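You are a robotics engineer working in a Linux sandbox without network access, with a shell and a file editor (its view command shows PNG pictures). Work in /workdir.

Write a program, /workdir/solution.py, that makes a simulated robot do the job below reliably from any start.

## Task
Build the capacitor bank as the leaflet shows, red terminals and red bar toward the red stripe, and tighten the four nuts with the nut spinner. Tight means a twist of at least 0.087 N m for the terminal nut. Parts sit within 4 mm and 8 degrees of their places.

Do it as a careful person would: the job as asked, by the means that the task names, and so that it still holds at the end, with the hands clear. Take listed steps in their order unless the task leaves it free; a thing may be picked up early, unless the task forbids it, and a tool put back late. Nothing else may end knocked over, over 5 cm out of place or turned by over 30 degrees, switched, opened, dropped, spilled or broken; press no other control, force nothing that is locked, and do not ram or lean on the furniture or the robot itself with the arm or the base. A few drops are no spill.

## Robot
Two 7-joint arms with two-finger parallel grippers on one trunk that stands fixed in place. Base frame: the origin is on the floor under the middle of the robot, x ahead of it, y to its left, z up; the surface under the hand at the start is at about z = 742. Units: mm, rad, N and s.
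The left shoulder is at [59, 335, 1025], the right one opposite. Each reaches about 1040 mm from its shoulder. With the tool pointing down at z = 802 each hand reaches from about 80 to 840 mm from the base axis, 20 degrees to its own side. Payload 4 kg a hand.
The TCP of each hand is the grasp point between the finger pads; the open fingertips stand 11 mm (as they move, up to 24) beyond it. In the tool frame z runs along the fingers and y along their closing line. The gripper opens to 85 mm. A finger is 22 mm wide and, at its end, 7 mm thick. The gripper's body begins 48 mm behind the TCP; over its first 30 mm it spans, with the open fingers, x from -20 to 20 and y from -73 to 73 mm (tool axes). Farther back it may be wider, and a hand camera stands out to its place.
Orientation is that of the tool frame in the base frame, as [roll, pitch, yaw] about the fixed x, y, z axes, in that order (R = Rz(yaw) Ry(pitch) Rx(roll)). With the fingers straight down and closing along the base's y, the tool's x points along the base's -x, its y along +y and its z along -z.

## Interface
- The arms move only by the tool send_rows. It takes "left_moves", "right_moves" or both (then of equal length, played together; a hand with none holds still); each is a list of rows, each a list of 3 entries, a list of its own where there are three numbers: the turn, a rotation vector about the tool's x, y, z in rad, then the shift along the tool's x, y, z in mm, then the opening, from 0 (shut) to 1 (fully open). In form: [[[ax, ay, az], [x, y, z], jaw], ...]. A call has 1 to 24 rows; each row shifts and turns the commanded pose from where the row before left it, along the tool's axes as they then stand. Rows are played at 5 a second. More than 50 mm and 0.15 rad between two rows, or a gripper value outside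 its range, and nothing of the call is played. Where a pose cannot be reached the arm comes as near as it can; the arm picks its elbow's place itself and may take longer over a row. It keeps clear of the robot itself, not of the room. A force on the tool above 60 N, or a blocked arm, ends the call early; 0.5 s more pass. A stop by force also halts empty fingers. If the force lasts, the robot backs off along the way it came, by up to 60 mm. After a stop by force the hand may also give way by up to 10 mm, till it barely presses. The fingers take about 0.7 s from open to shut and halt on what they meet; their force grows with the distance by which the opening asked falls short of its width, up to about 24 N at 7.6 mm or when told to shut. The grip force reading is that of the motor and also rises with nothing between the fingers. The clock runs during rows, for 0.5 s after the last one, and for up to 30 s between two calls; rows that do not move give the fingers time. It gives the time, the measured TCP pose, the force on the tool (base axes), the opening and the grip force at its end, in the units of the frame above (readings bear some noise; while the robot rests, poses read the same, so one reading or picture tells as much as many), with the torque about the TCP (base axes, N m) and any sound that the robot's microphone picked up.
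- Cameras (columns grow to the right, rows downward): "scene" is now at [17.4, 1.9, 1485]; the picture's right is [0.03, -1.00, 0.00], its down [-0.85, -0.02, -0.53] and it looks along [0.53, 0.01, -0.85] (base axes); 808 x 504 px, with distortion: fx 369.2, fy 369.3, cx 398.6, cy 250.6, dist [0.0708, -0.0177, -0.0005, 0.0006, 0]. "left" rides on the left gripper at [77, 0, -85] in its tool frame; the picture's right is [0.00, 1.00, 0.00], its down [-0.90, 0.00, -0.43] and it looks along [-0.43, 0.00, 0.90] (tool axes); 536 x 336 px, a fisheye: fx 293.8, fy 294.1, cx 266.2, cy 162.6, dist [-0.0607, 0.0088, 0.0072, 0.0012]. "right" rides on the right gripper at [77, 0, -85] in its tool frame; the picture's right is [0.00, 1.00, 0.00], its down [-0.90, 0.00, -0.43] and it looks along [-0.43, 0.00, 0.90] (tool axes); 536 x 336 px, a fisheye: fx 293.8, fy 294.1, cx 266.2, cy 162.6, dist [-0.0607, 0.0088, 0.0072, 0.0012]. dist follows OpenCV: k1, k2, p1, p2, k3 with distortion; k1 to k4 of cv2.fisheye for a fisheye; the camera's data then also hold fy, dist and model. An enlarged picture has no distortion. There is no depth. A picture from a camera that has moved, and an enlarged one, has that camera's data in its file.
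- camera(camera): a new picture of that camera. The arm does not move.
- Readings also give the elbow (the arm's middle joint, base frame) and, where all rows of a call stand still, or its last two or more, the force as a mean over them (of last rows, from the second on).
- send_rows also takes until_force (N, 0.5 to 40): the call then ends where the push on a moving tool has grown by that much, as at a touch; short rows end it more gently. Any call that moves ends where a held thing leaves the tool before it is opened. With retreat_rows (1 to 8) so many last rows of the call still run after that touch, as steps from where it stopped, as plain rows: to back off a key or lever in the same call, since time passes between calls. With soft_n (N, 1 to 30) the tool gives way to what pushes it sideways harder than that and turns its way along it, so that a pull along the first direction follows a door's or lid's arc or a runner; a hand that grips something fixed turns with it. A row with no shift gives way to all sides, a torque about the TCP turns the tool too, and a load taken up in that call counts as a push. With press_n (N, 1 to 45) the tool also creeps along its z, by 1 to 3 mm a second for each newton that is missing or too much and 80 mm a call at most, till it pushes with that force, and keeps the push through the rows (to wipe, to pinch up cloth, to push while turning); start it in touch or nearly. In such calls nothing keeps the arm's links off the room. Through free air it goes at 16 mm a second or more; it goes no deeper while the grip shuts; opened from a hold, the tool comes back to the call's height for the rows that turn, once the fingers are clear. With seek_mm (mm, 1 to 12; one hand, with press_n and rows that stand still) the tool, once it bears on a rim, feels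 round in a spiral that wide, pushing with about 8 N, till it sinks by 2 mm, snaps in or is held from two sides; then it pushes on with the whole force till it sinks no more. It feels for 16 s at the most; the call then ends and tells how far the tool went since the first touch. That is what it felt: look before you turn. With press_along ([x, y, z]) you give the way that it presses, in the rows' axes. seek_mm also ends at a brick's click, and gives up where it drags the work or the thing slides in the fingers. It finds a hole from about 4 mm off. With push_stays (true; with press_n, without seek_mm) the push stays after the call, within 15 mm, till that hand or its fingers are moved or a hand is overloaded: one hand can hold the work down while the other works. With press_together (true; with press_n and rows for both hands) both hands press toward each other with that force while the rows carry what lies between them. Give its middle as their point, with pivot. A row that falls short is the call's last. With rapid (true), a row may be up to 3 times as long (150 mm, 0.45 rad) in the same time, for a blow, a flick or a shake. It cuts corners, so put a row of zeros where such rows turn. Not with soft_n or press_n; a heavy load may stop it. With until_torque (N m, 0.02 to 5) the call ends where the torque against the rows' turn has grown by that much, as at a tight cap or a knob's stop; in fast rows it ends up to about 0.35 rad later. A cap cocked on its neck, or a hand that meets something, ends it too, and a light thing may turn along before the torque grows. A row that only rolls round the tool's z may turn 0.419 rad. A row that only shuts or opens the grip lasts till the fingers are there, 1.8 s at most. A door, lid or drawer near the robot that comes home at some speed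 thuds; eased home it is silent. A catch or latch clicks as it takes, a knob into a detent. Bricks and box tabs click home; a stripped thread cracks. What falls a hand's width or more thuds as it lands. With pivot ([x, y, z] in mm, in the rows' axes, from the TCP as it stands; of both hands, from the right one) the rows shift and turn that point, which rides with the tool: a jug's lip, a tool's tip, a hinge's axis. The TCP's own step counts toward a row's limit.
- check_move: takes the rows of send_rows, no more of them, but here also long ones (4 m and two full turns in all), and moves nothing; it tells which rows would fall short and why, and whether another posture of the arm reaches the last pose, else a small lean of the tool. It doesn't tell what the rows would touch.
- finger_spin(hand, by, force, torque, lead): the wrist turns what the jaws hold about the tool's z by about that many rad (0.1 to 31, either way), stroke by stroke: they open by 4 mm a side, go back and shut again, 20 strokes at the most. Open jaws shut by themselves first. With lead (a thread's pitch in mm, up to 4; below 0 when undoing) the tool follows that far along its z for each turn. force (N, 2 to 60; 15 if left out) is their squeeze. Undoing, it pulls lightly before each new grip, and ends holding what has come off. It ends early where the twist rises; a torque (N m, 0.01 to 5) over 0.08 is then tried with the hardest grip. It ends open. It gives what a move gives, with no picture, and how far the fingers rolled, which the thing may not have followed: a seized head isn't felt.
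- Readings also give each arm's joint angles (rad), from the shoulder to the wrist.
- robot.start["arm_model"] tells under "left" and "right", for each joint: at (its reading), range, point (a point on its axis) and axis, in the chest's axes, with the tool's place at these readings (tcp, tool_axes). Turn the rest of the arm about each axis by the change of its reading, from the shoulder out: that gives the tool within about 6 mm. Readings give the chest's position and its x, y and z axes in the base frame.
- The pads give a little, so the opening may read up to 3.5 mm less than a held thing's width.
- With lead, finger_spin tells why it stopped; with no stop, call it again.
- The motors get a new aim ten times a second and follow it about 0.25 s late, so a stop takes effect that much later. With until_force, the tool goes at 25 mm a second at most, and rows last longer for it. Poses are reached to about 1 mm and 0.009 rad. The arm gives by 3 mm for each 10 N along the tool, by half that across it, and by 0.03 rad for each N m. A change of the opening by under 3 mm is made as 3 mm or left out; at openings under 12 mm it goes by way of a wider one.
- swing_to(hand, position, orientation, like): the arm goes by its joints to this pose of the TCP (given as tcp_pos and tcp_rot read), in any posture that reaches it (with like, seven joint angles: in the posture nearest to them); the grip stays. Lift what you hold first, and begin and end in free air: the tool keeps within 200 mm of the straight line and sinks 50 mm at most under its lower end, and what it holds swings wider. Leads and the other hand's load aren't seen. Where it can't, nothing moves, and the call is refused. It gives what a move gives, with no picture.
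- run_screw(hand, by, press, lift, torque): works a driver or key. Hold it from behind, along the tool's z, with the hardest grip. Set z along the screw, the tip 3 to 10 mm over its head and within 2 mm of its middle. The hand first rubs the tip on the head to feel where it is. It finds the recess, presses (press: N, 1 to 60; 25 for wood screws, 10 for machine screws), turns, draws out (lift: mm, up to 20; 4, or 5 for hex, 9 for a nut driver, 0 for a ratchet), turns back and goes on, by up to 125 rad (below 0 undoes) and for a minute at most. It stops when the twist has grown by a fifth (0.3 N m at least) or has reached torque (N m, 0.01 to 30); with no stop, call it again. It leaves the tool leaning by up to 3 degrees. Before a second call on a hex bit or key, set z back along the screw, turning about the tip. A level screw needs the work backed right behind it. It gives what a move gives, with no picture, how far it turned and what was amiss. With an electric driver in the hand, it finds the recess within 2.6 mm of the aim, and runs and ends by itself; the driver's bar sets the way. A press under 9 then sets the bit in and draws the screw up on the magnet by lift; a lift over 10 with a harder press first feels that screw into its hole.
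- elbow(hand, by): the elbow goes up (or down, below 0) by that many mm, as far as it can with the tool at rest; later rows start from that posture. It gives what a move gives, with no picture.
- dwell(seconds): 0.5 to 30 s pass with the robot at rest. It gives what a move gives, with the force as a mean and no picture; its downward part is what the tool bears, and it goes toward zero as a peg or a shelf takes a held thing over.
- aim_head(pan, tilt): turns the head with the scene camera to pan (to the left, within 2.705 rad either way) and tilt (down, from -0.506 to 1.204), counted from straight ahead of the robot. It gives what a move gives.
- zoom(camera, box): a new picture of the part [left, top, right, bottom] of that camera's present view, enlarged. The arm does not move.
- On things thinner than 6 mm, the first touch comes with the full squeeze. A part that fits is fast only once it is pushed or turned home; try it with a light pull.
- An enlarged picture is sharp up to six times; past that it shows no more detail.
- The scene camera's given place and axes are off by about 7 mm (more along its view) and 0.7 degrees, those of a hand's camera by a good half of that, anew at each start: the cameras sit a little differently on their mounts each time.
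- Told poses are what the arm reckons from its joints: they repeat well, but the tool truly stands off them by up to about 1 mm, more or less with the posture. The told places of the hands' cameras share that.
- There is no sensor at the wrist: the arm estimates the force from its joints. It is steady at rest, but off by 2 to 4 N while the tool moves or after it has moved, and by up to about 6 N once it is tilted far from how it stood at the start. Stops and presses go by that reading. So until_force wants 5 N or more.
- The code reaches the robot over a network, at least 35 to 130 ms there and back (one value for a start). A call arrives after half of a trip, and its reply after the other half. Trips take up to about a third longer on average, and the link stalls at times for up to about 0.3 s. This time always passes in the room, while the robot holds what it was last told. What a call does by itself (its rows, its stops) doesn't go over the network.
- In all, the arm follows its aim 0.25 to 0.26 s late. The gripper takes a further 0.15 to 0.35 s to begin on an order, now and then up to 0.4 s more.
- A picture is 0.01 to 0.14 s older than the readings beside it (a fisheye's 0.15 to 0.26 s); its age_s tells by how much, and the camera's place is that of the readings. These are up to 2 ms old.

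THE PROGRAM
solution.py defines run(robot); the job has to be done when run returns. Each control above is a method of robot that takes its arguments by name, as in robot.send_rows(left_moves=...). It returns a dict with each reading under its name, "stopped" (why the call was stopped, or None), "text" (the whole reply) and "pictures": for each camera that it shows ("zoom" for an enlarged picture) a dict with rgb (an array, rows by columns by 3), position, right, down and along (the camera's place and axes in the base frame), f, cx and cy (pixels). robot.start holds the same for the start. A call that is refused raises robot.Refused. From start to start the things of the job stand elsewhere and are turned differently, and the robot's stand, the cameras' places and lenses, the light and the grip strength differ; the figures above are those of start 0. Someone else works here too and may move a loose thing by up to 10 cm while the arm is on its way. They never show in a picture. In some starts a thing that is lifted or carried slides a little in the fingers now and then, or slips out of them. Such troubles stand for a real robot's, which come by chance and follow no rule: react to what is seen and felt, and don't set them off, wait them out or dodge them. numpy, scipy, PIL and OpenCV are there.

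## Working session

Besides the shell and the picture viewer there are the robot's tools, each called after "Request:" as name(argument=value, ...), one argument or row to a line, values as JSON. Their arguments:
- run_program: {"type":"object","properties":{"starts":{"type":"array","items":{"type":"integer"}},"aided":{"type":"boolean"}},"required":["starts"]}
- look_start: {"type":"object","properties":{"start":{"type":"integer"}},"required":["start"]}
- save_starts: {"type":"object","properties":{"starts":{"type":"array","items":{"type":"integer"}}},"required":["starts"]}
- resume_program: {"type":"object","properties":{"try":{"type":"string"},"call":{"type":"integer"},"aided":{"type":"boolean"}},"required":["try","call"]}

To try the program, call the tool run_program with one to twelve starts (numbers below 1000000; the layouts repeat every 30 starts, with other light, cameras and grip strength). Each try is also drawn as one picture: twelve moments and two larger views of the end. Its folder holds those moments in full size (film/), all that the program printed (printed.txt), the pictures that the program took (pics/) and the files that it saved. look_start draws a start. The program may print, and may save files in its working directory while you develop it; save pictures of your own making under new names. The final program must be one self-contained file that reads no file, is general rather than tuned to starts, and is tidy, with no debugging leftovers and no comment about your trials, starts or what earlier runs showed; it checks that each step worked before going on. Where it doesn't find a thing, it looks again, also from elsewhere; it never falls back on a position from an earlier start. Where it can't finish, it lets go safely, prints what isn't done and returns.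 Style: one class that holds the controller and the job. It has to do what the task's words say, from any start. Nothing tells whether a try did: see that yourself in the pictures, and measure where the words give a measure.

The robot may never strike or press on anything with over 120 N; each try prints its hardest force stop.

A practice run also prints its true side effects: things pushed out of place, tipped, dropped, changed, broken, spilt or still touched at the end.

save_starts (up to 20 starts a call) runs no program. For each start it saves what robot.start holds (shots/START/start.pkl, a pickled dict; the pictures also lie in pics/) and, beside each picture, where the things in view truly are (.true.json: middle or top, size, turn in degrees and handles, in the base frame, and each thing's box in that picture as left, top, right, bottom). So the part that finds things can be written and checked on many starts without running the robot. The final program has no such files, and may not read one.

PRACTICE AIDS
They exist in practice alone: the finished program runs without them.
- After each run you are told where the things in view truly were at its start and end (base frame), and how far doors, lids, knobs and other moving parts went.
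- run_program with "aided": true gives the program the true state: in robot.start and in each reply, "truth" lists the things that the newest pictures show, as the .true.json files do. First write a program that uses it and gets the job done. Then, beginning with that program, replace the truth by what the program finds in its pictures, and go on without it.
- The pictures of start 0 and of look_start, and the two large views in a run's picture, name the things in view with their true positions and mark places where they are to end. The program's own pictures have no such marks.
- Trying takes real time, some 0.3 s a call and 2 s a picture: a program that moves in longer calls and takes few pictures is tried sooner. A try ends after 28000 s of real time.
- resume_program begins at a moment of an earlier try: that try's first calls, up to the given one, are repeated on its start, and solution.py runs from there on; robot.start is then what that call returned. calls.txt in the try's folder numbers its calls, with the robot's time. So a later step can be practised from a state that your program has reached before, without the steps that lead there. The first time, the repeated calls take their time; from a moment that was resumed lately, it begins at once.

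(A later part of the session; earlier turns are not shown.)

```bash
cd /workdir; sed -n 370,830p src/main.py
```

```text
class Builder:
    """Controls both arms and does the job."""

    def __init__(self, robot):
        self.robot = robot
        self.readings = robot.start
        self.opening = {hand: FULL_OPENING for hand in HANDS}
        self.lens = robot.start["pictures"]
        self.correction = {}
        self.gain = {}
        self.level = {hand: TABLE for hand in HANDS}
        self.things = {}
        self.mounted = []
        self.held = {}
        self.overview = None
        self.bank = np.eye(4)
        self.tight = []
        self.homes = {}

    # Arms

    def call(self, name, **arguments):
        self.readings = getattr(self.robot, name)(**arguments)
        return self.readings

    def tool(self, hand):
        turn = Rotation.from_euler("xyz", self.readings[hand + "_tcp_rot"]).as_rotvec()
        return frame(self.readings[hand + "_tcp_pos"], turn)

    def play(self, hand, poses, **options):
        """Sends the hand through these poses and tells why it was stopped, if it was."""
        poses, rows = self.line(hand, poses[0], 45, 0.14) + poses[1:], []
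        for before, after in zip([self.tool(hand)] + poses, poses):
            step = inv(before) @ after
            rows.append([turn_of(step).tolist(), step[:3, 3].tolist(), self.opening[hand] / FULL_OPENING])
        for first in range(0, len(rows), 24):
            stopped = self.call("send_rows", **{hand + "_moves": rows[first:first + 24]}, **options)["stopped"]
            if stopped:
                return stopped
        return None

    def line(self, hand, goal, step=40.0, turn=0.13):
        """Poses along the straight way to goal."""
        start = self.tool(hand)
        shift, spin = goal[:3, 3] - start[:3, 3], turn_of(inv(start) @ goal)
        count = int(max(1, np.ceil(norm(shift) / step), np.ceil(norm(spin) / turn)))
        return [frame(shift * part) @ start @ frame(turn=spin * part) for part in np.arange(1, count + 1) / count]

    def follow(self, hand, poses):
        """Plays poses through free air; the hand has to arrive."""
        stopped = self.play(hand, poses)
        miss = inv(poses[-1]) @ self.tool(hand)
        if stopped or norm(miss[:3, 3]) > 10 or norm(turn_of(miss)) > 0.05:
            raise RuntimeError(f"the {hand} hand did not arrive ({stopped or 'out of reach'})")

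    def move(self, hand, goal, step=40.0):
        self.follow(hand, self.line(hand, goal, step))

    def settle(self, hand, goal, within=0.25):
        """Moves to goal and corrects what the arm misses sideways."""
        for _ in range(4):
            self.move(hand, goal, 25)
            if norm((self.tool(hand) - goal)[:2, 3]) < within:
                return

    def lower(self, hand, goal, force=8.0):
        """Goes gently to goal, or until it touches something, and tells how many mm short it ended."""
        self.play(hand, self.line(hand, goal, 4), until_force=force)
        return self.tool(hand)[2, 3] - goal[2, 3]

    def grip(self, hand, opening):
        """Drives the fingers to that opening and returns the one that they reach."""
        self.opening[hand] = float(opening)
        self.play(hand, [self.tool(hand)] * 3)
        return self.readings[hand + "_width"]

    @staticmethod
    def bearing(hand, position):
        """Distance and direction of a position from the hand's shoulder, seen from above."""
        x, y = position[:2] - SHOULDER[hand][:2]
        return np.hypot(x, y), np.arctan2(y, x)

    @staticmethod
    def reach(height):
        """How far from its shoulder a downward hand gets at that height."""
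        return np.sqrt((UPPER_ARM + FOREARM - 10) ** 2 - (height + WRIST_TO_TCP - SHOULDER["left"][2]) ** 2)

    def roll(self, hand, pose):
        """The wrist's roll in that downward pose; at zero the camera is on the far side."""
        return wrap(yaw_of(pose) - self.bearing(hand, pose[:3, 3])[1])

    def above(self, hand, position, height, roll):
        """The reachable downward pose at that height that is nearest to position."""
        distance, direction = self.bearing(hand, position)
        distance = np.clip(distance, 250, self.reach(height))
        x, y = SHOULDER[hand][:2] + distance * np.array([np.cos(direction), np.sin(direction)])
        return downward(x, y, height, direction + roll)

    def swing(self, hand, goal, joints=None):
        """Goes to goal by the joints; unless told otherwise, with the elbow straight up."""
        if joints is None:
            wrist = place(goal, (0, 0, -WRIST_TO_TCP))
            distance, direction = self.bearing(hand, wrist)
            span = norm(wrist - SHOULDER[hand])
            bend = np.arccos(min(1, (span ** 2 - UPPER_ARM ** 2 - FOREARM ** 2) / (2 * UPPER_ARM * FOREARM)))
            lean = np.arcsin(distance / span) - np.arcsin(FOREARM * np.sin(bend) / span)
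            joints = [-SIDE[hand] * direction, lean, 0, bend, 0, np.pi - lean - bend, -SIDE[hand] * self.roll(hand, goal)]
        orientation = Rotation.from_matrix(goal[:3, :3]).as_euler("xyz")
        reply = self.call("swing_to", hand=hand, position=goal[:3, 3].tolist(), orientation=orientation.tolist(),
                          like=[float(angle) for angle in joints])
        if reply["stopped"]:
            raise RuntimeError(f"the {hand} arm was stopped ({reply['stopped']})")

    def cruise(self, hand):
        """The height at which the hand, and what hangs from it, passes over everything on the table."""
        if hand not in self.held:
            return CRUISE
        name, hold = self.held[hand]
        return max(CRUISE, TABLE + 135 + place(hold, solid_points(SOLIDS[kind_of(name)]))[:, 2].max())

    def travel(self, hand, goal):
        """Takes a downward hand over everything on the table to the place above goal."""
        start, end = self.tool(hand)[:3, 3], goal[:3, 3]
        roll = self.roll(hand, self.tool(hand))
        corners = [start] + [np.r_[point[:2], max(point[2], self.cruise(hand))] for point in (start, end)]
        poses = []
        for first, last in zip(corners, corners[1:]):
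            count = int(np.ceil(norm(last - first) / 32))
            poses += [self.above(hand, point, point[2], roll) for point in np.linspace(first, last, count + 1)[1:]]
        if poses:
            self.follow(hand, poses)
        self.swing(hand, self.above(hand, end, corners[-1][2], np.clip(self.roll(hand, goal), -2.9, 2.9)))

    def park(self, hand):
        """Takes the hand up and aside, out of the way of the head's camera and of the other arm."""
        direction = 0.0 if hand == "left" else -0.4
        x, y = SHOULDER[hand][:2] + 345 * np.array([np.cos(direction), np.sin(direction)])
        if norm(self.tool(hand)[:3, 3] - (x, y, 1180)) > 20:
            self.travel(hand, downward(x, y, 1180, direction + SIDE[hand] * np.pi / 2))

    # Pictures

    def zoom(self, camera, box):
        """An enlarged picture with its camera's frame. A hand's camera is placed from the TCP, which reads truer."""
        picture = self.robot.zoom(camera=camera, box=[float(edge) for edge in box])["pictures"]["zoom"]
        axes = np.column_stack([picture["right"], picture["down"], picture["along"]])
        pose = frame(picture["position"], Rotation.from_matrix(axes).as_rotvec())
        if camera in HANDS:
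            pose[:3, 3] = self.tool(camera)[:3, 3] + pose[:3, :3] @ MOUNT[:3, :3].T @ MOUNT[:3, 3]
        return {"rgb": self.balanced(camera, picture["rgb"]), "f": picture["f"], "centre": (picture["cx"], picture["cy"]),
                "camera": pose @ self.correction.get(camera, np.eye(4))}

    def balanced(self, camera, rgb):
        """The picture without its colour cast, judged by the mat where enough of it shows."""
        rgb = rgb.astype(np.float32)
        red, green, blue = cv2.split(rgb)
        mat = (red < 0.7 * green) & (abs(blue - 1.05 * green) < 0.2 * green) & (green > 30)
        if mat.mean() > 0.15 or camera not in self.gain:
            self.gain[camera] = MAT / np.median(rgb[mat] if mat.any() else rgb.reshape(-1, 3), axis=0)
        return rgb * self.gain[camera]

    def look(self, hand, point, radius):
        """An enlarged picture of the hand's camera that holds everything within radius of point."""
        self.call("dwell", seconds=0.5)
        lens = self.lens[hand]
        seen = place(inv(self.tool(hand) @ MOUNT @ self.correction.get(hand, np.eye(4))), point)
        angle = np.arctan2(norm(seen[:2]), seen[2])
        bent = angle * (1 + lens["dist"][0] * angle ** 2)
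        middle = seen[:2] / max(norm(seen[:2]), 1e-6) * bent * lens["f"] + (lens["cx"], lens["cy"])
        size = np.array(lens["rgb"].shape[1::-1])
        half = np.clip(lens["f"] * np.arctan2(radius, norm(seen)), 55, 0.45 * size.min())
        middle = np.clip(middle, half, size - half)
        view = self.zoom(hand, np.r_[middle - half, middle + half])
        view["gripper"] = [(self.tool(each), gripper_solids(self.readings[each + "_width"])[4 * (each == hand):]) for each in HANDS]
        return view

    @staticmethod
    def search(view, kind, low, high, height, count=1, cell=2.0):
        """The places between the corners low and high where a thing of that kind, lying at that height, fits the picture best.

        Returns pairs of a score from 0 to 1 and a frame, the best first.
        """
        maps = colour_maps(view["rgb"])
        pad = int(max(norm(points[:, :2], axis=1).max() for _, points, _ in PATCHES[kind]) / cell) + 2
        xs, ys = (start + cell * np.arange(-pad, (end - start) // cell + pad) for start, end in zip(low, high))
        rows, columns = len(xs) - 2 * pad, len(ys) - 2 * pad
        plane = np.stack(np.meshgrid(xs, ys, [height + lying(kind)[2, 3]], indexing="ij"), axis=-1)[:, :, 0]
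        layers = {}
        for colour, points, _ in PATCHES[kind]:
            for z in set(points[:, 2]):
                pixels = project(view, plane + (0, 0, z)).astype(np.float32)
                layers[colour, z] = cv2.remap(maps[colour], pixels, None, cv2.INTER_LINEAR, borderValue=0.2)
        yaws = np.radians(np.arange(-120, -59, 2) if kind == "leaflet" else np.arange(-180, 180, 4))
        best, best_yaw = np.zeros((rows, columns)), np.zeros((rows, columns))
        for yaw in yaws:
            total = 0
            for colour, points, weight in PATCHES[kind]:
                cells = np.rint(place(flat(0, 0, 0, yaw), points)[:, :2] / cell).astype(int) + pad
                found = sum(layers[colour, z][i:i + rows, j:j + columns] for (i, j), z in zip(cells, points[:, 2]))
                total = total + weight * np.log(0.02 + found / len(points))
            score = np.exp(total / sum(weight for _, _, weight in PATCHES[kind]))
            best_yaw[score > best] = yaw
            best = np.maximum(best, score)
        places = []
        for _ in range(count):
            i, j = np.unravel_index(best.argmax(), best.shape)
            places.append((best[i, j], flat(xs[i + pad], ys[j + pad], height, best_yaw[i, j]) @ lying(kind)))
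            best[np.hypot(*np.ogrid[-i:rows - i, -j:columns - j]) * cell < 35] = 0
        return places

    @staticmethod
    def find_edges(view, kind, pose, span, blockers):
        """Looks up to span mm to both sides of the thing's edges.

        Returns, for each edge point in plain view: the point, the pixel where the edge was found,
        the edge's normal in mm per pixel, and how clear the edge was (0 to 1).
        """
        eye = view["camera"][:3, 3]
        if "maps" not in view:
            view["maps"], view["smooth"] = colour_maps(view["rgb"]), cv2.GaussianBlur(view["rgb"], (0, 0), 0.8)
        results = []
        for points, tangents, normals, inside, outside in edges(kind, place(inv(pose), eye)):
            spots = place(pose, points)
            distance = norm(eye - spots, axis=1, keepdims=True)
            steps = np.r_[1.5:30:1.5, 30:220:3]
            rays = spots[:, None] + steps[:, None] * ((eye - spots) / distance)[:, None]
            pixels = project(view, spots)
            clear = ((pixels > 4) & (pixels < np.array(view["rgb"].shape[1::-1]) - 5)).all(axis=1)
            for other, solids in [(pose, SOLIDS[kind][1:])] + blockers:
                clear &= (clearance(rays, other, solids) > np.minimum(0.12 * steps - 0.3, 1.2)).all(axis=1)
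            if not clear.any():
                continue
            along = project(view, place(pose, points + 0.05 * tangents)) - pixels
            across = along[:, ::-1] * (1, -1) / norm(along, axis=1, keepdims=True)
            across *= np.sign(np.sum(across * (project(view, place(pose, points + 0.05 * normals)) - pixels), axis=1))[:, None]
            points, pixels, across, scale = points[clear], pixels[clear], across[clear], distance[clear] / view["f"]
            limit = int(np.ceil(2 * max(span / scale.mean(), 2)))
            offsets = np.arange(-limit - 6, limit + 7) / 2
            probes = (pixels[:, None] + offsets[:, None] * across[:, None]).astype(np.float32)
            colour, inner, outer = (cv2.remap(image, probes, None, cv2.INTER_CUBIC, borderMode=cv2.BORDER_REPLICATE)
                                    for image in (view["smooth"], view["maps"][inside], view["maps"][outside]))
            step = colour[:, 8:-4] - colour[:, 4:-8]
            step -= 0.5 * step.mean(axis=2, keepdims=True)
            strength = norm(step, axis=2)
            likely = (0.15 + inner[:, :-12].clip(0, 1)) * (1.15 - inner[:, 12:].clip(0, 1)) * (0.5 + outer[:, 12:].clip(0, 1))
            peak = (strength >= np.roll(strength, 1, axis=1)) & (strength >= np.roll(strength, -1, axis=1))
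            merit = peak * np.minimum(strength / 0.15, 1 + 0.3 * strength) * likely
            best = (merit * np.exp(-0.7 * np.linspace(-1, 1, 2 * limit + 1) ** 2))[:, 1:-1].argmax(axis=1) + 1
            each = np.arange(len(best))
            before, at, after = (strength[each, best + shift] for shift in (-1, 0, 1))
            offset = offsets[best + 6] + 0.25 * np.clip((before - after) / np.minimum(before - 2 * at + after, -1e-6), -2, 2)
            results.append((points, pixels + offset[:, None] * across, across * scale, ramp(merit[each, best], 0.04, 0.3)))
        if not results:
            return np.zeros((0, 3)), np.zeros((0, 2)), np.zeros((0, 2)), np.zeros(0)
        return tuple(np.concatenate(column) for column in zip(*results))

    def fit(self, views, kind, guess, spread, spans=(4, 2, 1, 0.7), blockers=(), camera_spread=(0,) * 6, axes=None):
        """Fits a thing's edges to the pictures.

        spread tells how far off guess may be, along and about axes (its own, if none are given), and camera_spread
        the same for the camera's mount. Returns the pose, the share of its edges that agree, and the mount's change.
        """
        axes = guess if axes is None else axes
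        spread = np.r_[spread, camera_spread]
        free = np.flatnonzero(spread)

        def moved(values):
            change = np.zeros(12)
            change[free] = values * spread[free]
            return axes @ frame(change[:3], change[3:6]) @ inv(axes) @ guess, frame(change[6:9], change[9:])

        def misses(values):
            pose, mount = moved(values)
            return np.concatenate([
                np.sum((project(dict(view, camera=view["camera"] @ mount), place(pose, points)) - pixels) * normals, axis=1)
                for view, (points, pixels, normals, _) in zip(views, found)])

        values = np.zeros(len(free))
        for span in spans:
            pose, mount = moved(values)
            found = []
            for view in views:
                shifted = dict(view, camera=view["camera"] @ mount)
                found.append(self.find_edges(shifted, kind, pose, span, list(blockers) + view["gripper"]))
                view.update(maps=shifted["maps"], smooth=shifted["smooth"])
            clarity = np.concatenate([columns[3] for columns in found])
            if len(clarity) < 8:
                return guess, 0.0, np.eye(4)
            for tolerance in np.array([0.6, 0.4, 0.25, 0.25]) * span:
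                miss = misses(values)
                slopes = np.column_stack([(misses(values + 1e-4 * unit) - miss) / 1e-4 for unit in np.eye(len(free))])
                weights = clarity / (1 + (miss / tolerance) ** 2) ** 2 * 2000 * len(views) / len(miss)
                values -= np.linalg.solve(slopes.T * weights @ slopes + np.eye(len(free)), slopes.T * weights @ miss + values)
        pose, mount = moved(values)
        return pose, np.mean((clarity > 0.3) & (abs(misses(values)) < 0.45)), mount

    # Finding things

    def in_hand(self):
        return [name for name, _ in self.held.values()]

    def loose(self):
        """The things that lie on the mat."""
        return [name for name in LOOSE if name not in self.mounted + self.in_hand()]

    def note(self, name, pose):
        """Notes where a thing is; what is mounted on the plate goes with the plate."""
        self.things[name] = pose
        if name == "plate":
            for other in self.mounted:
                self.things[other] = pose @ inv(self.bank) @ self.things[other]
            self.bank = pose

    def obstacles(self, *but):
        return [(pose, SOLIDS[kind_of(name)]) for name, pose in self.things.items() if name not in list(but) + self.in_hand()]

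    def vacant(self, pose, *but):
        """Whether no other thing is known to stand in that place."""
        return all(clearance(pose[:3, 3] + (0, 0, 2), *obstacle) > 0 for obstacle in self.obstacles(*but))

    def survey(self):
        """Looks over the mat with the head's camera and notes where the loose things lie."""
        for hand in HANDS:
            self.park(hand)
        self.call("aim_head", pan=0.0, tilt=1.0)
        lens = self.lens["scene"]
        box = np.tile([lens["cx"], lens["cy"]], 2) + lens["f"] * np.array([-0.62, -0.45, 0.62, 0.33])
        self.overview = self.zoom("scene", box)
        names = self.loose()
        for name in names:
            self.things.pop(name, None)
        for name in names:
            for score, pose in self.search(self.overview, kind_of(name), (200, -460), (860, 400), TABLE, 5):
                if score > 0.45 and self.vacant(pose, *(self.mounted if name == "plate" else [])):
                    self.note(name, pose)
                    break

    def blockers(self, name):
        """What may hide the named thing, other than the grippers: the bank's parts and what the hands hold."""
        poses = {other: self.things[other] for other in self.mounted}
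        poses.update({other: self.tool(hand) @ hold for hand, (other, hold) in self.held.items()})
        return [(pose, SOLIDS[kind_of(other)]) for other, pose in poses.items() if other != name]

    def measure(self, hand, name, view, slack=2.0):
        """Refines the pose of a thing that lies about where it is noted; tells whether it is there."""
        kind, guess = kind_of(name), self.things[name]
        spread = (slack, slack, 0 if hand in self.correction else 6, 0, 0, 0 if kind == "stud" else slack / radius_of(kind))
        turns = [0, 0.35, -0.35] if kind == "nut" else [0, np.pi] if kind in BARS and name not in self.mounted else [0]
        spans = [span for span in (6, 4, 2.5, 1.5, 1, 0.7) if span <= max(1.6 * slack, 1.5)]
        axes = flat(*guess[:3, 3], yaw_of(guess))
        fits = [self.fit([view], kind, guess @ flat(0, 0, 0, turn), spread, spans, self.blockers(name), axes=axes) for turn in turns]
        pose, agreement, _ = max(fits, key=lambda result: result[1] - 0.02 * (result is not fits[0]))
        if agreement < (0.45 if kind == "spinner" else 0.55):
            return False
        self.note(name, pose)
        return True

    def inspect(self, hand, name, slack=2.0):
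        """Takes a picture of a thing and measures it."""
        kind = kind_of(name)
        return self.measure(hand, name, self.look(hand, middle_of(kind, self.things[name]), radius_of(kind) + 12), slack)

    def sight(self, hand, name, position):
        """Looks with the hand's camera for a loose thing at or near position."""
        kind = kind_of(name)
        self.use(hand)
        roll = np.clip(self.roll(hand, self.tool(hand)), -2.5, 2.5)
        self.travel(hand, self.above(hand, position, CRUISE, roll))
        view = self.look(hand, np.r_[position[:2], TABLE], 200)
        places = self.search(view, kind, position[:2] - 125, position[:2] + 125, self.level[hand], 3)
        for score, pose in sorted(places, key=lambda entry: norm((entry[1][:3, 3] - position)[:2]) > 20):
            self.note(name, pose)
            if score > 0.55 and self.vacant(pose, name, "nut", *self.loose()[1:]) and self.measure(hand, name, view, 4):
                return hand in self.correction or self.calibrate(hand, name)
        del self.things[name]
        return False

    def calibrate(self, hand, name):
        """Finds how the hand's camera sits on its mount by looking at one thing from several poses."""
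        kind, pose = kind_of(name), self.things[name]
        first = np.copysign(1.6, self.roll(hand, self.tool(hand)))
        views = []
        for roll, height, tilts in ((first, 1000, [0]), (0, CRUISE, [0.35, -0.35]), (-first, 890, [0])):
            station = self.above(hand, pose[:3, 3], height, roll)
            self.travel(hand, station)
            for tilt in tilts:
                self.move(hand, station @ frame(turn=(tilt, 0, 0)))
                views.append(self.look(hand, pose[:3, 3], radius_of(kind) + 25))
            self.move(hand, station)
        pose, agreement, change = self.fit(views, kind, pose, (10, 10, 10, 0, 0, 0.05), (14, 10, 7, 4, 2, 1, 0.7, 0.7),
                                           camera_spread=(5, 5, 5, 0.01, 0.01, 0.01))
        if agreement < 0.7:
            return False
        self.correction[hand], self.level[hand] = change, (pose @ inv(lying(kind)))[2, 3]
        self.note(name, pose)
        return True

    def nearer_hand(self, position):
        return min(HANDS, key=lambda hand: self.bearing(hand, position)[0] - 250 * (hand == "left"))

    def use(self, hand):
        self.park(other_hand(hand))

    def find(self, name, hand=None):
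        """Locates a loose thing: where it was last seen, else from the head, else by sweeping the mat.

        Returns the hand that saw it.
        """
        if name == "nut":
            return self.find_nut(hand)
        for attempt in range(3):
            if attempt or name not in self.things:
                self.survey()
            if name in self.things:
                position = self.things[name][:3, 3]
                seeker = hand or self.nearer_hand(position)
                if self.sight(seeker, name, position):
                    return seeker
        for position in SWEEP:
            seeker = self.nearer_hand(position)
            if self.sight(seeker, name, position):
                return seeker
        raise RuntimeError(f"the {name} is nowhere to be seen")

    def find_nut(self, hand):
        """Locates a loose nut: on the holder, else on the mat."""
        seeker = self.find("holder", hand)
        holder = self.things["holder"]
        for x in PEGS:
            self.things["nut"] = holder @ flat(x, 0, PEG_TOP)
            if self.inspect(seeker, "nut", 1.0):
                return seeker
        for position in np.vstack([holder[:3, 3], self.bank[:3, 3], SWEEP]):
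            seeker = hand or self.nearer_hand(position)
            if self.sight(seeker, "nut", position):
                return seeker
        raise RuntimeError("a nut is nowhere to be seen")

    # Handling things

    def room(self, tool, opening, *but):
        """How much room the gripper has to the things around it in that pose."""
        points = place(tool, solid_points([solid for solid in gripper_solids(opening) if not solid[6]]))
        return min([100] + [clearance(points, *obstacle).min() for obstacle in self.obstacles(*but)])

    def ease(self, hand, tool, opening, *but):
        """How well the hand can work in that pose: below zero it cannot, and one is as good as it gets."""
        distance = self.bearing(hand, tool[:3, 3])[0]
        return min(1, (self.reach(tool[2, 3] + 30) - distance) / 40, (distance - 215) / 40,
                   (2.95 - abs(self.roll(hand, tool))) / 0.4, self.room(tool, opening, *but) / 15)

    def plan(self, name, seats, hands):
        """The best way of taking a thing to one of these seats: how good it is, the hand, the grasp and the seat's index."""
        kind = kind_of(name)
        _, width, opening, yaws = GRIPS[kind]
        options = []
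        for hand in hands:
            for rank, yaw in enumerate(yaws):
                grasp = grasp_on(kind, yaw)
                taking = self.things[name] @ grasp
```

```bash
cd /workdir; sed -n 830,1290p src/main.py
```

```text
                taking = self.things[name] @ grasp
                ease_of_taking = self.ease(hand, taking, opening, name, "holder" if kind == "nut" else name)
                for index, seat in enumerate(seats):
                    ease = min(ease_of_taking, self.ease(hand, seat @ grasp, width, name, *self.mounted))
                    turning = abs(self.roll(hand, taking) - self.roll(hand, seat @ grasp))
                    merit = min(ease, 0.6) + 0.2 * (hand == "left") - 0.03 * rank * (kind != "nut") - 0.02 * turning
                    options.append((merit if ease > 0 else ease - 1, ease, hand, grasp, index))
        return max(options, key=lambda option: option[0])[1:]

    def free_places(self, name):
        """Poses on the bare mat, within reach of both hands, where the thing can be laid down."""
        kind = kind_of(name)
        mat = colour_maps(self.overview["rgb"])["mat"]
        outline = solid_points(SOLIDS[kind]) * (1, 1, 0)
        places = []
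        for position in grid(np.arange(300, 601, 25), np.arange(-200, 201, 25), [TABLE]):
            if max(self.bearing(hand, position)[0] for hand in HANDS) < self.reach(CRUISE) - 20:
                for yaw in np.radians([0, 45, -45, 90]):
                    pose = flat(*position, yaw)
                    points = place(pose, outline)
                    room = min(clearance(points, *obstacle).min() for obstacle in self.obstacles(name))
                    bare = cv2.remap(mat, project(self.overview, points)[None].astype(np.float32), None, cv2.INTER_LINEAR)
                    places.append((min(room, 70) * bare.mean() ** 4, pose @ lying(kind)))
        return [pose for _, pose in sorted(places, key=lambda entry: -entry[0])[:8]]

    def pick(self, hand, name, grasp):
        """Takes a thing that has just been found; tells whether it is in the hand."""
        kind = kind_of(name)
        (_, _, depth), width, opening, _ = GRIPS[kind]
        over = top_of(kind) - depth + 8
        self.opening[hand] = opening
        self.travel(hand, self.things[name] @ grasp)
        self.move(hand, lifted(self.things[name] @ grasp, over + 20))
        if not self.inspect(hand, name):
            return False
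        goal = self.things[name] @ grasp
        self.settle(hand, lifted(goal, over), 0.6)
        if self.lower(hand, goal) < 1.5:
            self.settle(hand, goal, 0.6)
            if max(width - 4.5, width / 2) < self.grip(hand, 0) < width + 2:
                self.homes.setdefault(name, self.things[name])
                self.held[hand] = name, inv(grasp)
                self.move(hand, lifted(self.tool(hand), over + 10), 15)
                return self.check_hold(hand)
            self.grip(hand, opening)
        self.move(hand, lifted(self.tool(hand), over + 10))
        return False

    def holds(self, hand):
        """Whether the fingers still have the thing between them; if not, it counts as loose again."""
        if hand in self.held and self.readings[hand + "_width"] < 0.5 * GRIPS[kind_of(self.held[hand][0])][1]:
            self.things.pop(self.held.pop(hand)[0], None)
        return hand in self.held

    def check_hold(self, hand):
        """Measures how the held thing sits in the fingers; tells whether it is still there."""
        if not self.holds(hand):
            return False
        name, hold = self.held[hand]
        kind, tool = kind_of(name), self.tool(hand)
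        views = [self.look(hand, middle_of(kind, tool @ hold), radius_of(kind) + 12)]
        pads = tool @ frame((0, 0, 12))
        spread, wide_spread, tilts = (1.0, 0.7, 1.0, 0.005, 0.01, 0.02), (2, 1, 3, 0.01, 0.06, 0.03), (0, 0.12, -0.12)
        if kind == "spinner":
            views.append(self.look(hand, place(tool @ hold, (120, 0, 0)), 28))
            spread = wide_spread = (0.3, 0.5, 2, 0.004, 0.02, 0.004)
            tilts = (0, 0.02, -0.02, 0.045, -0.045, 0.07, -0.07)
        pose, agreement, _ = self.fit(views, kind, tool @ hold, spread, (2.5, 1.5, 1, 0.7), axes=pads)
        for slide, tilt in [(slide, tilt) for slide in (0, 4, 8, 13) for tilt in tilts]:
            if agreement < 0.75:
                guess = pads @ frame((0, 0, slide), (0, tilt, 0)) @ inv(pads) @ tool @ hold
                slid = self.fit(views, kind, guess, wide_spread, axes=pads)
                if slid[1] > agreement + 0.08:
                    pose, agreement, _ = slid
        if agreement > 0.5:
            self.held[hand] = name, inv(tool) @ pose
        return self.holds(hand)

    def let_go(self, hand, opening, rise=40):
        name, hold = self.held.pop(hand)
        self.things[name] = self.tool(hand) @ hold
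        self.grip(hand, opening)
        self.move(hand, lifted(self.tool(hand), rise), 15)

    def put_down(self, hand, pose):
        """Lays the held thing on the mat in that pose."""
        self.travel(hand, pose @ inv(self.held[hand][1]))
        self.move(hand, lifted(pose @ inv(self.held[hand][1]), 30))
        if self.check_hold(hand):
            name, hold = self.held[hand]
            self.move(hand, lifted(pose @ inv(hold), 8), 15)
            self.lower(hand, lifted(pose @ inv(hold), -5), 6)
            self.let_go(hand, GRIPS[kind_of(name)][2])

    def fetch(self, name, seats, hands=HANDS):
        """Gets a thing into one of these hands, by way of the mat's middle if only the other hand reaches it.

        Returns the hand and the index of the seat that suits it.
        """
        for _ in range(8):
            seeker = self.find(name)
            ease, hand, grasp, index = self.plan(name, seats, hands)
            places = self.free_places(name) if ease <= 0 else []
            if places:
                _, hand, grasp, index = self.plan(name, places, HANDS)
            if hand != seeker:
                self.find(name, hand)
            if self.pick(hand, name, grasp):
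                if not places:
                    return hand, index
                self.put_down(hand, places[index])
        raise RuntimeError(f"the {name} could not be picked up")

    # Building the bank

    def supports(self, name):
        """The things that a part is set on."""
        kind = kind_of(name)
        return {"capacitor": ["plate"], "barrier": list(CAPACITORS)}.get(kind, ["barrier"])

    def seats(self, name):
        """The poses in which a part sits rightly in the bank."""
        plate = self.things["plate"]
        if name in CAPACITORS:
            return [plate @ flat(RINGS[CAPACITORS.index(name)], 0, PLATE_TOP)]
        height = plate[2, 3] + PLATE_TOP
        if name == "barrier":
            first, second = (self.things[capacitor][:2, 3] for capacitor in CAPACITORS)
            yaw = np.arctan2(*(second - first)[::-1])
            return [flat(*(first + second) / 2, height + CAN_TOP, yaw + turn) for turn in (0, np.pi)]
        barrier = self.things["barrier"]
        yaw = yaw_of(barrier) + np.pi * (np.cos(yaw_of(barrier) - yaw_of(plate)) < 0) + np.pi * BARS.index(name)
        return [flat(*barrier[:2, 3], height + COLLAR_TOP, yaw) @ flat(0, ROWS[0], 0)]

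    def sees(self, hand, goal, names):
        """Measures the named things of the bank from over goal, a little aside so that what is held does not hide them."""
        stations = [goal @ frame(shift) for shift in ((-80, 0, 0), (-50, 70, 0), (-50, -70, 0), (0, 80, 0), (0, -80, 0))]
        missing = list(names)
        for station in sorted(stations, key=lambda pose: self.bearing(hand, pose[:3, 3])[0] > self.reach(self.cruise(hand))):
            self.travel(hand, station)
            missing = [name for name in missing if not self.inspect(hand, name)]
            if not missing:
                return True
        return False

    def aim(self, hand, goal, names):
        if not self.sees(hand, goal, names):
            raise RuntimeError(f"the {' or the '.join(names)} is not seen in its place")

    def insert(self, hand, seat):
        """Lowers the held part into its seat; tells whether it got there."""
        entry = SEATING[kind_of(self.held[hand][0])][0]
        self.travel(hand, seat @ inv(self.held[hand][1]))
        for _ in range(3):
            self.move(hand, lifted(seat @ inv(self.held[hand][1]), entry + 18), 25)
            if not self.check_hold(hand):
                return False
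            goal = seat @ inv(self.held[hand][1])
            self.settle(hand, lifted(goal, entry + 2.5), 0.5)
            if self.lower(hand, lifted(goal, -3)) > 5.5:
                self.play(hand, [self.tool(hand)] * 3, press_n=8, seek_mm=3)
            if self.holds(hand) and self.tool(hand)[2, 3] - goal[2, 3] < 2.5:
                return True
            if not self.holds(hand):
                return False
        return False

    def install(self, name):
        """Takes a part from the mat and sets it into the bank."""
        kind = kind_of(name)
        for _ in range(4):
            hand, index = self.fetch(name, self.seats(name))
            self.aim(hand, self.seats(name)[index] @ inv(self.held[hand][1]), self.supports(name))
            seat = self.seats(name)[index]
            if self.insert(hand, seat):
                self.let_go(hand, SEATING[kind][1])
                self.things[name] = seat
                self.mounted.append(name)
                if self.inspect(hand, name) or self.sees(hand, self.tool(hand), [name]):
                    return
                self.mounted.remove(name)
            self.lay_aside(hand)
        raise RuntimeError(f"the {name} would not go into its place")

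    def lay_aside(self, hand):
        """Lays what the hand may still hold on a free part of the mat."""
        if self.holds(hand):
            name, hold = self.held[hand]
            opening = GRIPS[kind_of(name)][2]
            self.put_down(hand, max(self.free_places(name), key=lambda pose: self.ease(hand, pose @ inv(hold), opening, name)))

    def stud(self, number):
        """The frame on the tip of a stud."""
        return flat(*self.things["barrier"][:2, 3], self.bank[2, 3], yaw_of(self.bank)) @ flat(*STUDS[number], PLATE_TOP + STUD_TOP)

    def wound(self, hand, point, tip):
        """The hand's pose, its wrist wound back for a stroke, in which tip (in the tool's frame) is at point."""
        return downward(*point, self.bearing(hand, point)[1] + WOUND_ROLL) @ frame(-tip)

    def start_nut(self, number):
        """Takes a nut, sets it on its stud and gives it its first turn with the fingers."""
        nut = "nut " + number
        for _ in range(4):
            hand, _ = self.fetch("nut", [self.stud(number) @ flat(0, 0, 0, yaw) for yaw in (0, np.pi)])
            self.things["stud"] = self.stud(number)
            self.aim(hand, self.wound(hand, self.things["stud"][:3, 3], self.held[hand][1][:3, 3]), ["stud"])
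            stud = self.things.pop("stud")[:3, 3]
            self.travel(hand, self.wound(hand, stud, self.held[hand][1][:3, 3]))
            self.move(hand, lifted(self.wound(hand, stud, self.held[hand][1][:3, 3]), 25))
            if not self.check_hold(hand):
                continue
            tip = self.held[hand][1][:3, 3]
            start = self.wound(hand, stud, tip)
            self.settle(hand, lifted(start, 3), 0.5)
            self.lower(hand, lifted(start, -4), 5)
            self.play(hand, [self.turned(hand, start, tip, 0)] * 3, press_n=5)
            opening = SEATING["nut"][1]
            end = max(np.arange(4.7, 5.35, 0.1), key=lambda turn: min(1, self.room(self.turned(hand, start, tip, turn), opening)) + 0.1 * turn)
            self.play(hand, [self.turned(hand, start, tip, turn) for turn in np.linspace(0, end, 23)[1:]], press_n=5)
            if not self.holds(hand):
                continue
            self.let_go(hand, opening, 30)
            self.things[nut] = flat(*stud - (0, 0, 1), yaw_of(self.things.pop("nut")))
            if self.inspect(hand, nut, 1.0) or self.sees(hand, self.tool(hand), [nut]):
                self.mounted.append(nut)
                return
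            del self.things[nut]
        raise RuntimeError("a nut would not start on its stud")

    def turned(self, hand, start, tip, turn, wobble=0.0):
        """The pose start, at the hand's present height, turned about the upright through tip, which circles by wobble."""
        shift = (wobble * np.cos(3.6 * turn), wobble * np.sin(3.6 * turn), self.tool(hand)[2, 3] - start[2, 3])
        return frame(shift) @ start @ frame(tip, (0, 0, turn)) @ frame(-tip)

    def straighten(self, name):
        """Turns a capacitor back in its ring, since turning its nuts drags it clockwise.

        Before the tightening it is set a little the other way; after it only the play of the whole bank is left.
        """
        target, near_enough, most = np.radians((0, 4, 3) if self.tight else (3, 2, 12))
        nuts = ["nut " + number for row in ROWS for number in STUDS if STUDS[number] == (RINGS[CAPACITORS.index(name)], row)]
        grasps = [downward(0, 0, 62 + fingertip(50), yaw) for yaw in (0, np.pi)]
        hand, grasp = max(((hand, grasp) for hand in HANDS for grasp in grasps), key=lambda option: 0.1 * (option[0] == "left")
                          + self.ease(option[0], self.seats(name)[0] @ option[1], 64, "plate", *self.mounted))
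        self.use(hand)
        self.opening[hand] = 64
        for tries_left in (2, 1, 0):
            self.aim(hand, self.seats(name)[0] @ grasp, ["plate"] + nuts)
            first, second = (self.things[nut][:3, 3] for nut in nuts)
            twist = wrap(np.arctan2(*(second - first)[1::-1]) - np.pi / 2 - yaw_of(self.bank))
            if abs(twist - target) < near_enough or (not tries_left and abs(twist) < np.radians(7.5)):
                return
            if tries_left:
                middle = flat(*(first + second)[:2] / 2, self.bank[2, 3] + PLATE_TOP, yaw_of(self.bank))
                before, after = (middle @ flat(0, 0, 0, half * np.clip(twist - target, -most, most)) @ grasp for half in (0.5, -0.5))
                self.travel(hand, before)
                self.settle(hand, lifted(before, 45), 0.6)
                if self.lower(hand, before) < 1.5:
                    self.settle(hand, before, 0.5)
                    self.grip(hand, 0)
                    self.play(hand, self.line(hand, after, turn=0.03))
                    self.grip(hand, 64)
                self.move(hand, lifted(self.tool(hand), 55), 15)
        raise RuntimeError(f"the {name} stands turned in its ring")

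    # The nut spinner

    def handover_pose(self, server):
        """The serving hand's pose while the spinner, socket down, changes hands."""
        return downward(*HANDOVER, SIDE[server] * np.radians(100)) @ frame(turn=(0, -np.pi / 2, 0))

    def raise_server(self, server, back):
        """Turns the serving hand level, that many mm behind the place of the handover."""
        pose = self.handover_pose(server) @ frame((0, 0, -back))
        self.use(server)
        self.travel(server, pose @ frame(turn=(0, np.pi / 2, 0)))
        self.move(server, pose)

    def lower_server(self, server):
        """Turns the serving hand down again."""
        pose = self.handover_pose(server) @ frame(turn=(0, np.pi / 2, 0))
        self.move(server, frame(self.tool(server)[:3, 3], turn_of(pose)))

    def drives(self, hand):
        """Whether the hand holds the spinner by its handle."""
        return self.holds(hand) and self.held[hand][0] == "spinner" and self.held[hand][1][2, 0] > 0.7

    def hand_over(self, taker, grasp, width):
        """Shuts the taker's fingers on the spinner; only if they have it, the other hand lets go and draws back."""
        giver = other_hand(taker)
        taken = abs(self.grip(taker, 0) - width) < 4
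        if taken:
            self.held[taker] = self.held.pop(giver)[0], inv(grasp)
        free = giver if taken else taker
        self.grip(free, 56)
        self.move(free, self.tool(free) @ frame((0, 0, -70)), 20)
        if not taken:
            raise RuntimeError("the spinner did not change hands")

    def take_spinner(self, driver):
        """Has the other hand pick the spinner up and hold it upright, and takes its handle from behind."""
        server = other_hand(driver)
        self.fetch("spinner", [self.handover_pose(server) @ frame(turn=(0, np.pi / 2, 0)) @ inv(grasp_on("spinner", 0))], [server])
        self.raise_server(server, 0)
        if not self.check_hold(server):
            raise RuntimeError("the spinner has slipped out")
        spinner = self.tool(server) @ self.held[server][1]
        grasp = min((DRIVING_GRASP @ flat(0, 0, 0, turn) for turn in (0, np.pi)),
                    key=lambda option: abs(self.roll(driver, spinner @ option)))
        self.opening[driver] = 56
        views = []
        for turn in (-SIDE[driver] * np.pi / 2, 0):
            self.travel(driver, spinner @ grasp @ flat(0, 0, -75, turn) @ frame((45, 0, 0)))
            views.append(self.look(driver, middle_of("spinner", spinner), 90))
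        spinner = self.fit(views, "spinner", spinner, (2, 2, 2, 0, 0.02, 0.02))[0]
        self.move(driver, spinner @ grasp @ frame((0, 0, -75)))
        self.lower(driver, spinner @ grasp)
        self.settle(driver, spinner @ grasp, 0.6)
        self.hand_over(driver, grasp, HANDLE_WIDTH)
        self.park(driver)
        self.lower_server(server)
        self.park(server)

    def return_spinner(self, driver):
        """Hands the spinner back to the other hand, which lays it where it lay."""
        server, grasp = other_hand(driver), grasp_on("spinner", 0)
        self.opening[server] = 56
        self.raise_server(server, 70)
        self.travel(driver, self.handover_pose(server) @ inv(grasp) @ inv(self.held[driver][1]))
        if not self.check_hold(driver):
            raise RuntimeError("the spinner has slipped out")
        self.move(driver, self.handover_pose(server) @ inv(grasp) @ inv(self.held[driver][1]))
        self.lower(server, self.handover_pose(server))
        self.move(server, self.handover_pose(server))
        self.hand_over(server, grasp, GRIPS["spinner"][1])
        self.park(driver)
        self.lower_server(server)
        self.put_down(server, self.homes["spinner"])

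    def twist(self, hand):
        return self.readings[hand + "_wrist_torque"][2]

    def stroke(self, hand, start, tip, wobble, idle):
        """Sets the socket on the nut, turns it until the stroke ends or the nut is tight, and lifts it off.

        The socket circles as it turns, to find the nut's flats. idle gathers what the twist reads without a load.
        Tells whether the nut is tight.
        """
        idle.append(self.twist(hand))
        self.lower(hand, lifted(start, -11), 5)
        idle.append(self.twist(hand))
        turn, tight = 0.0, False
        for _ in range(4):
            if tight or turn > STROKE - 0.3 or not self.holds(hand):
                break
            turns = np.linspace(turn, STROKE, 2 + int((STROKE - turn) / 0.25))[1:]
            stopped = self.play(hand, [self.turned(hand, start, tip, each, wobble) for each in turns], press_n=4, until_torque=0.22)
            turn = (yaw_of(start) - yaw_of(self.tool(hand)) + 0.3) % (2 * np.pi) - 0.3
            twists = []
            while stopped and not tight and turn < STROKE + 0.2 and (len(twists) < 4 or np.mean(twists[-4:]) > 0.03):
                turn += 0.06
                self.play(hand, [self.turned(hand, start, tip, turn)] * 2, press_n=15)
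                twists.append(self.twist(hand) - np.mean(idle))
                tight = len(twists) > 1 and sum(twists[-6:]) > (TIGHT - 0.02) * len(twists[-6:]) + 0.12
        unwound = self.turned(hand, start, tip, turn - 0.25)
        clear = start[2, 3] + 4 - unwound[2, 3]
        self.play(hand, [lifted(unwound, min(rise, clear)) for rise in (0.5, 1, 4, 8, 12, 18)])
        idle.append(self.twist(hand))
        if not self.holds(hand):
            raise RuntimeError("the spinner has slipped out")
        if not tight:
            self.follow(hand, [self.turned(hand, start, tip, each) for each in np.linspace(turn - 0.25, 0, 16)[1:]])
        return tight

    def tighten(self, hand, number):
        """Runs a started nut down with the spinner until it is tight, looking again at nut and socket every few strokes."""
        nut, idle = "nut " + number, []
        for _ in range(8):
            tip = place(self.held[hand][1], (SPINNER_TIP, 0, 0))
            self.aim(hand, self.wound(hand, place(self.things[nut], (0, 0, NUT_HEIGHT)), tip), [nut])
            if not self.check_hold(hand):
                raise RuntimeError("the spinner has slipped out")
            tip = place(self.held[hand][1], (SPINNER_TIP, 0, 0))
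            start = self.wound(hand, place(self.things[nut], (0, 0, NUT_HEIGHT)), tip)
            self.travel(hand, start)
            self.move(hand, lifted(start, 15))
            for wobble in (0.5, 1.0, 1.5):
                if self.stroke(hand, start, tip, wobble, idle):
                    self.tight.append(number)
                    return
        raise RuntimeError("a nut would not get tight")

    def tighten_nuts(self):
        """Tightens the nuts that are not tight yet, and lays the spinner back."""
        driver = "left" if self.bearing("left", self.bank[:3, 3])[0] < 590 else min(HANDS, key=lambda hand: self.bearing(hand, self.bank[:3, 3])[0])
        if len(self.tight) < len(STUDS):
            self.take_spinner(driver)
            for number in STUDS:
                if number not in self.tight:
                    self.tighten(driver, number)
            self.return_spinner(driver)
        for _ in range(3):
            self.find("spinner")
            miss = inv(self.homes["spinner"]) @ self.things["spinner"]
            if norm(miss[:3, 3]) < 25 and abs(yaw_of(miss)) < 0.25:
                return
            self.put_down(self.fetch("spinner", [self.homes["spinner"]])[0], self.homes["spinner"])
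        raise RuntimeError("the spinner is not back in its place")

    # The job

    def prepare(self):
        """Looks over the table and fits both hands' cameras to the empty plate."""
        self.survey()
        for hand in reversed(HANDS):
            self.find("plate", hand)

    def clear_hands(self):
        """Lays down whatever the hands hold and takes them aside."""
        for hand in sorted(HANDS, key=lambda each: self.tool(each)[2, 2]):
            if self.tool(hand)[2, 2] > -0.9:
                self.lower_server(hand)
            self.park(hand)
        for hand in HANDS:
            if self.drives(hand):
                self.return_spinner(hand)
            elif self.holds(hand):
                self.survey()
                self.lay_aside(hand)
        for hand in HANDS:
            self.park(hand)

    def attempt(self, step, *arguments):
        """Tries a step up to three times, starting afresh after each trouble; tells whether it worked."""
        for trial in range(3):
            try:
                if trial:
                    self.clear_hands()
                    self.find("plate")
                step(*arguments)
                return True
            except (RuntimeError, self.robot.Refused) as trouble:
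                print("Trouble:", trouble)
        return False

    def work(self):
        steps = [("finding the plate", self.prepare)]
        steps += [(f"mounting the {name}", self.install, name) for name in CAPACITORS + ("barrier",) + BARS]
        steps += [(f"starting nut {number}", self.start_nut, number) for number in STUDS]
        straightening = [(f"straightening the {name}", self.straighten, name) for name in CAPACITORS]
        steps += straightening + [("tightening the nuts and laying the spinner back", self.tighten_nuts)] + straightening
        while steps and self.attempt(*steps[0][1:]):
            steps.pop(0)
        undone = [step[0] for step in steps] + ([] if self.attempt(self.clear_hands) else ["clearing the hands"])
        print("Not done: " + "; ".join(undone) if undone else "The bank is built and its four nuts are tight.")


def run(robot):
    Builder(robot).work()
```

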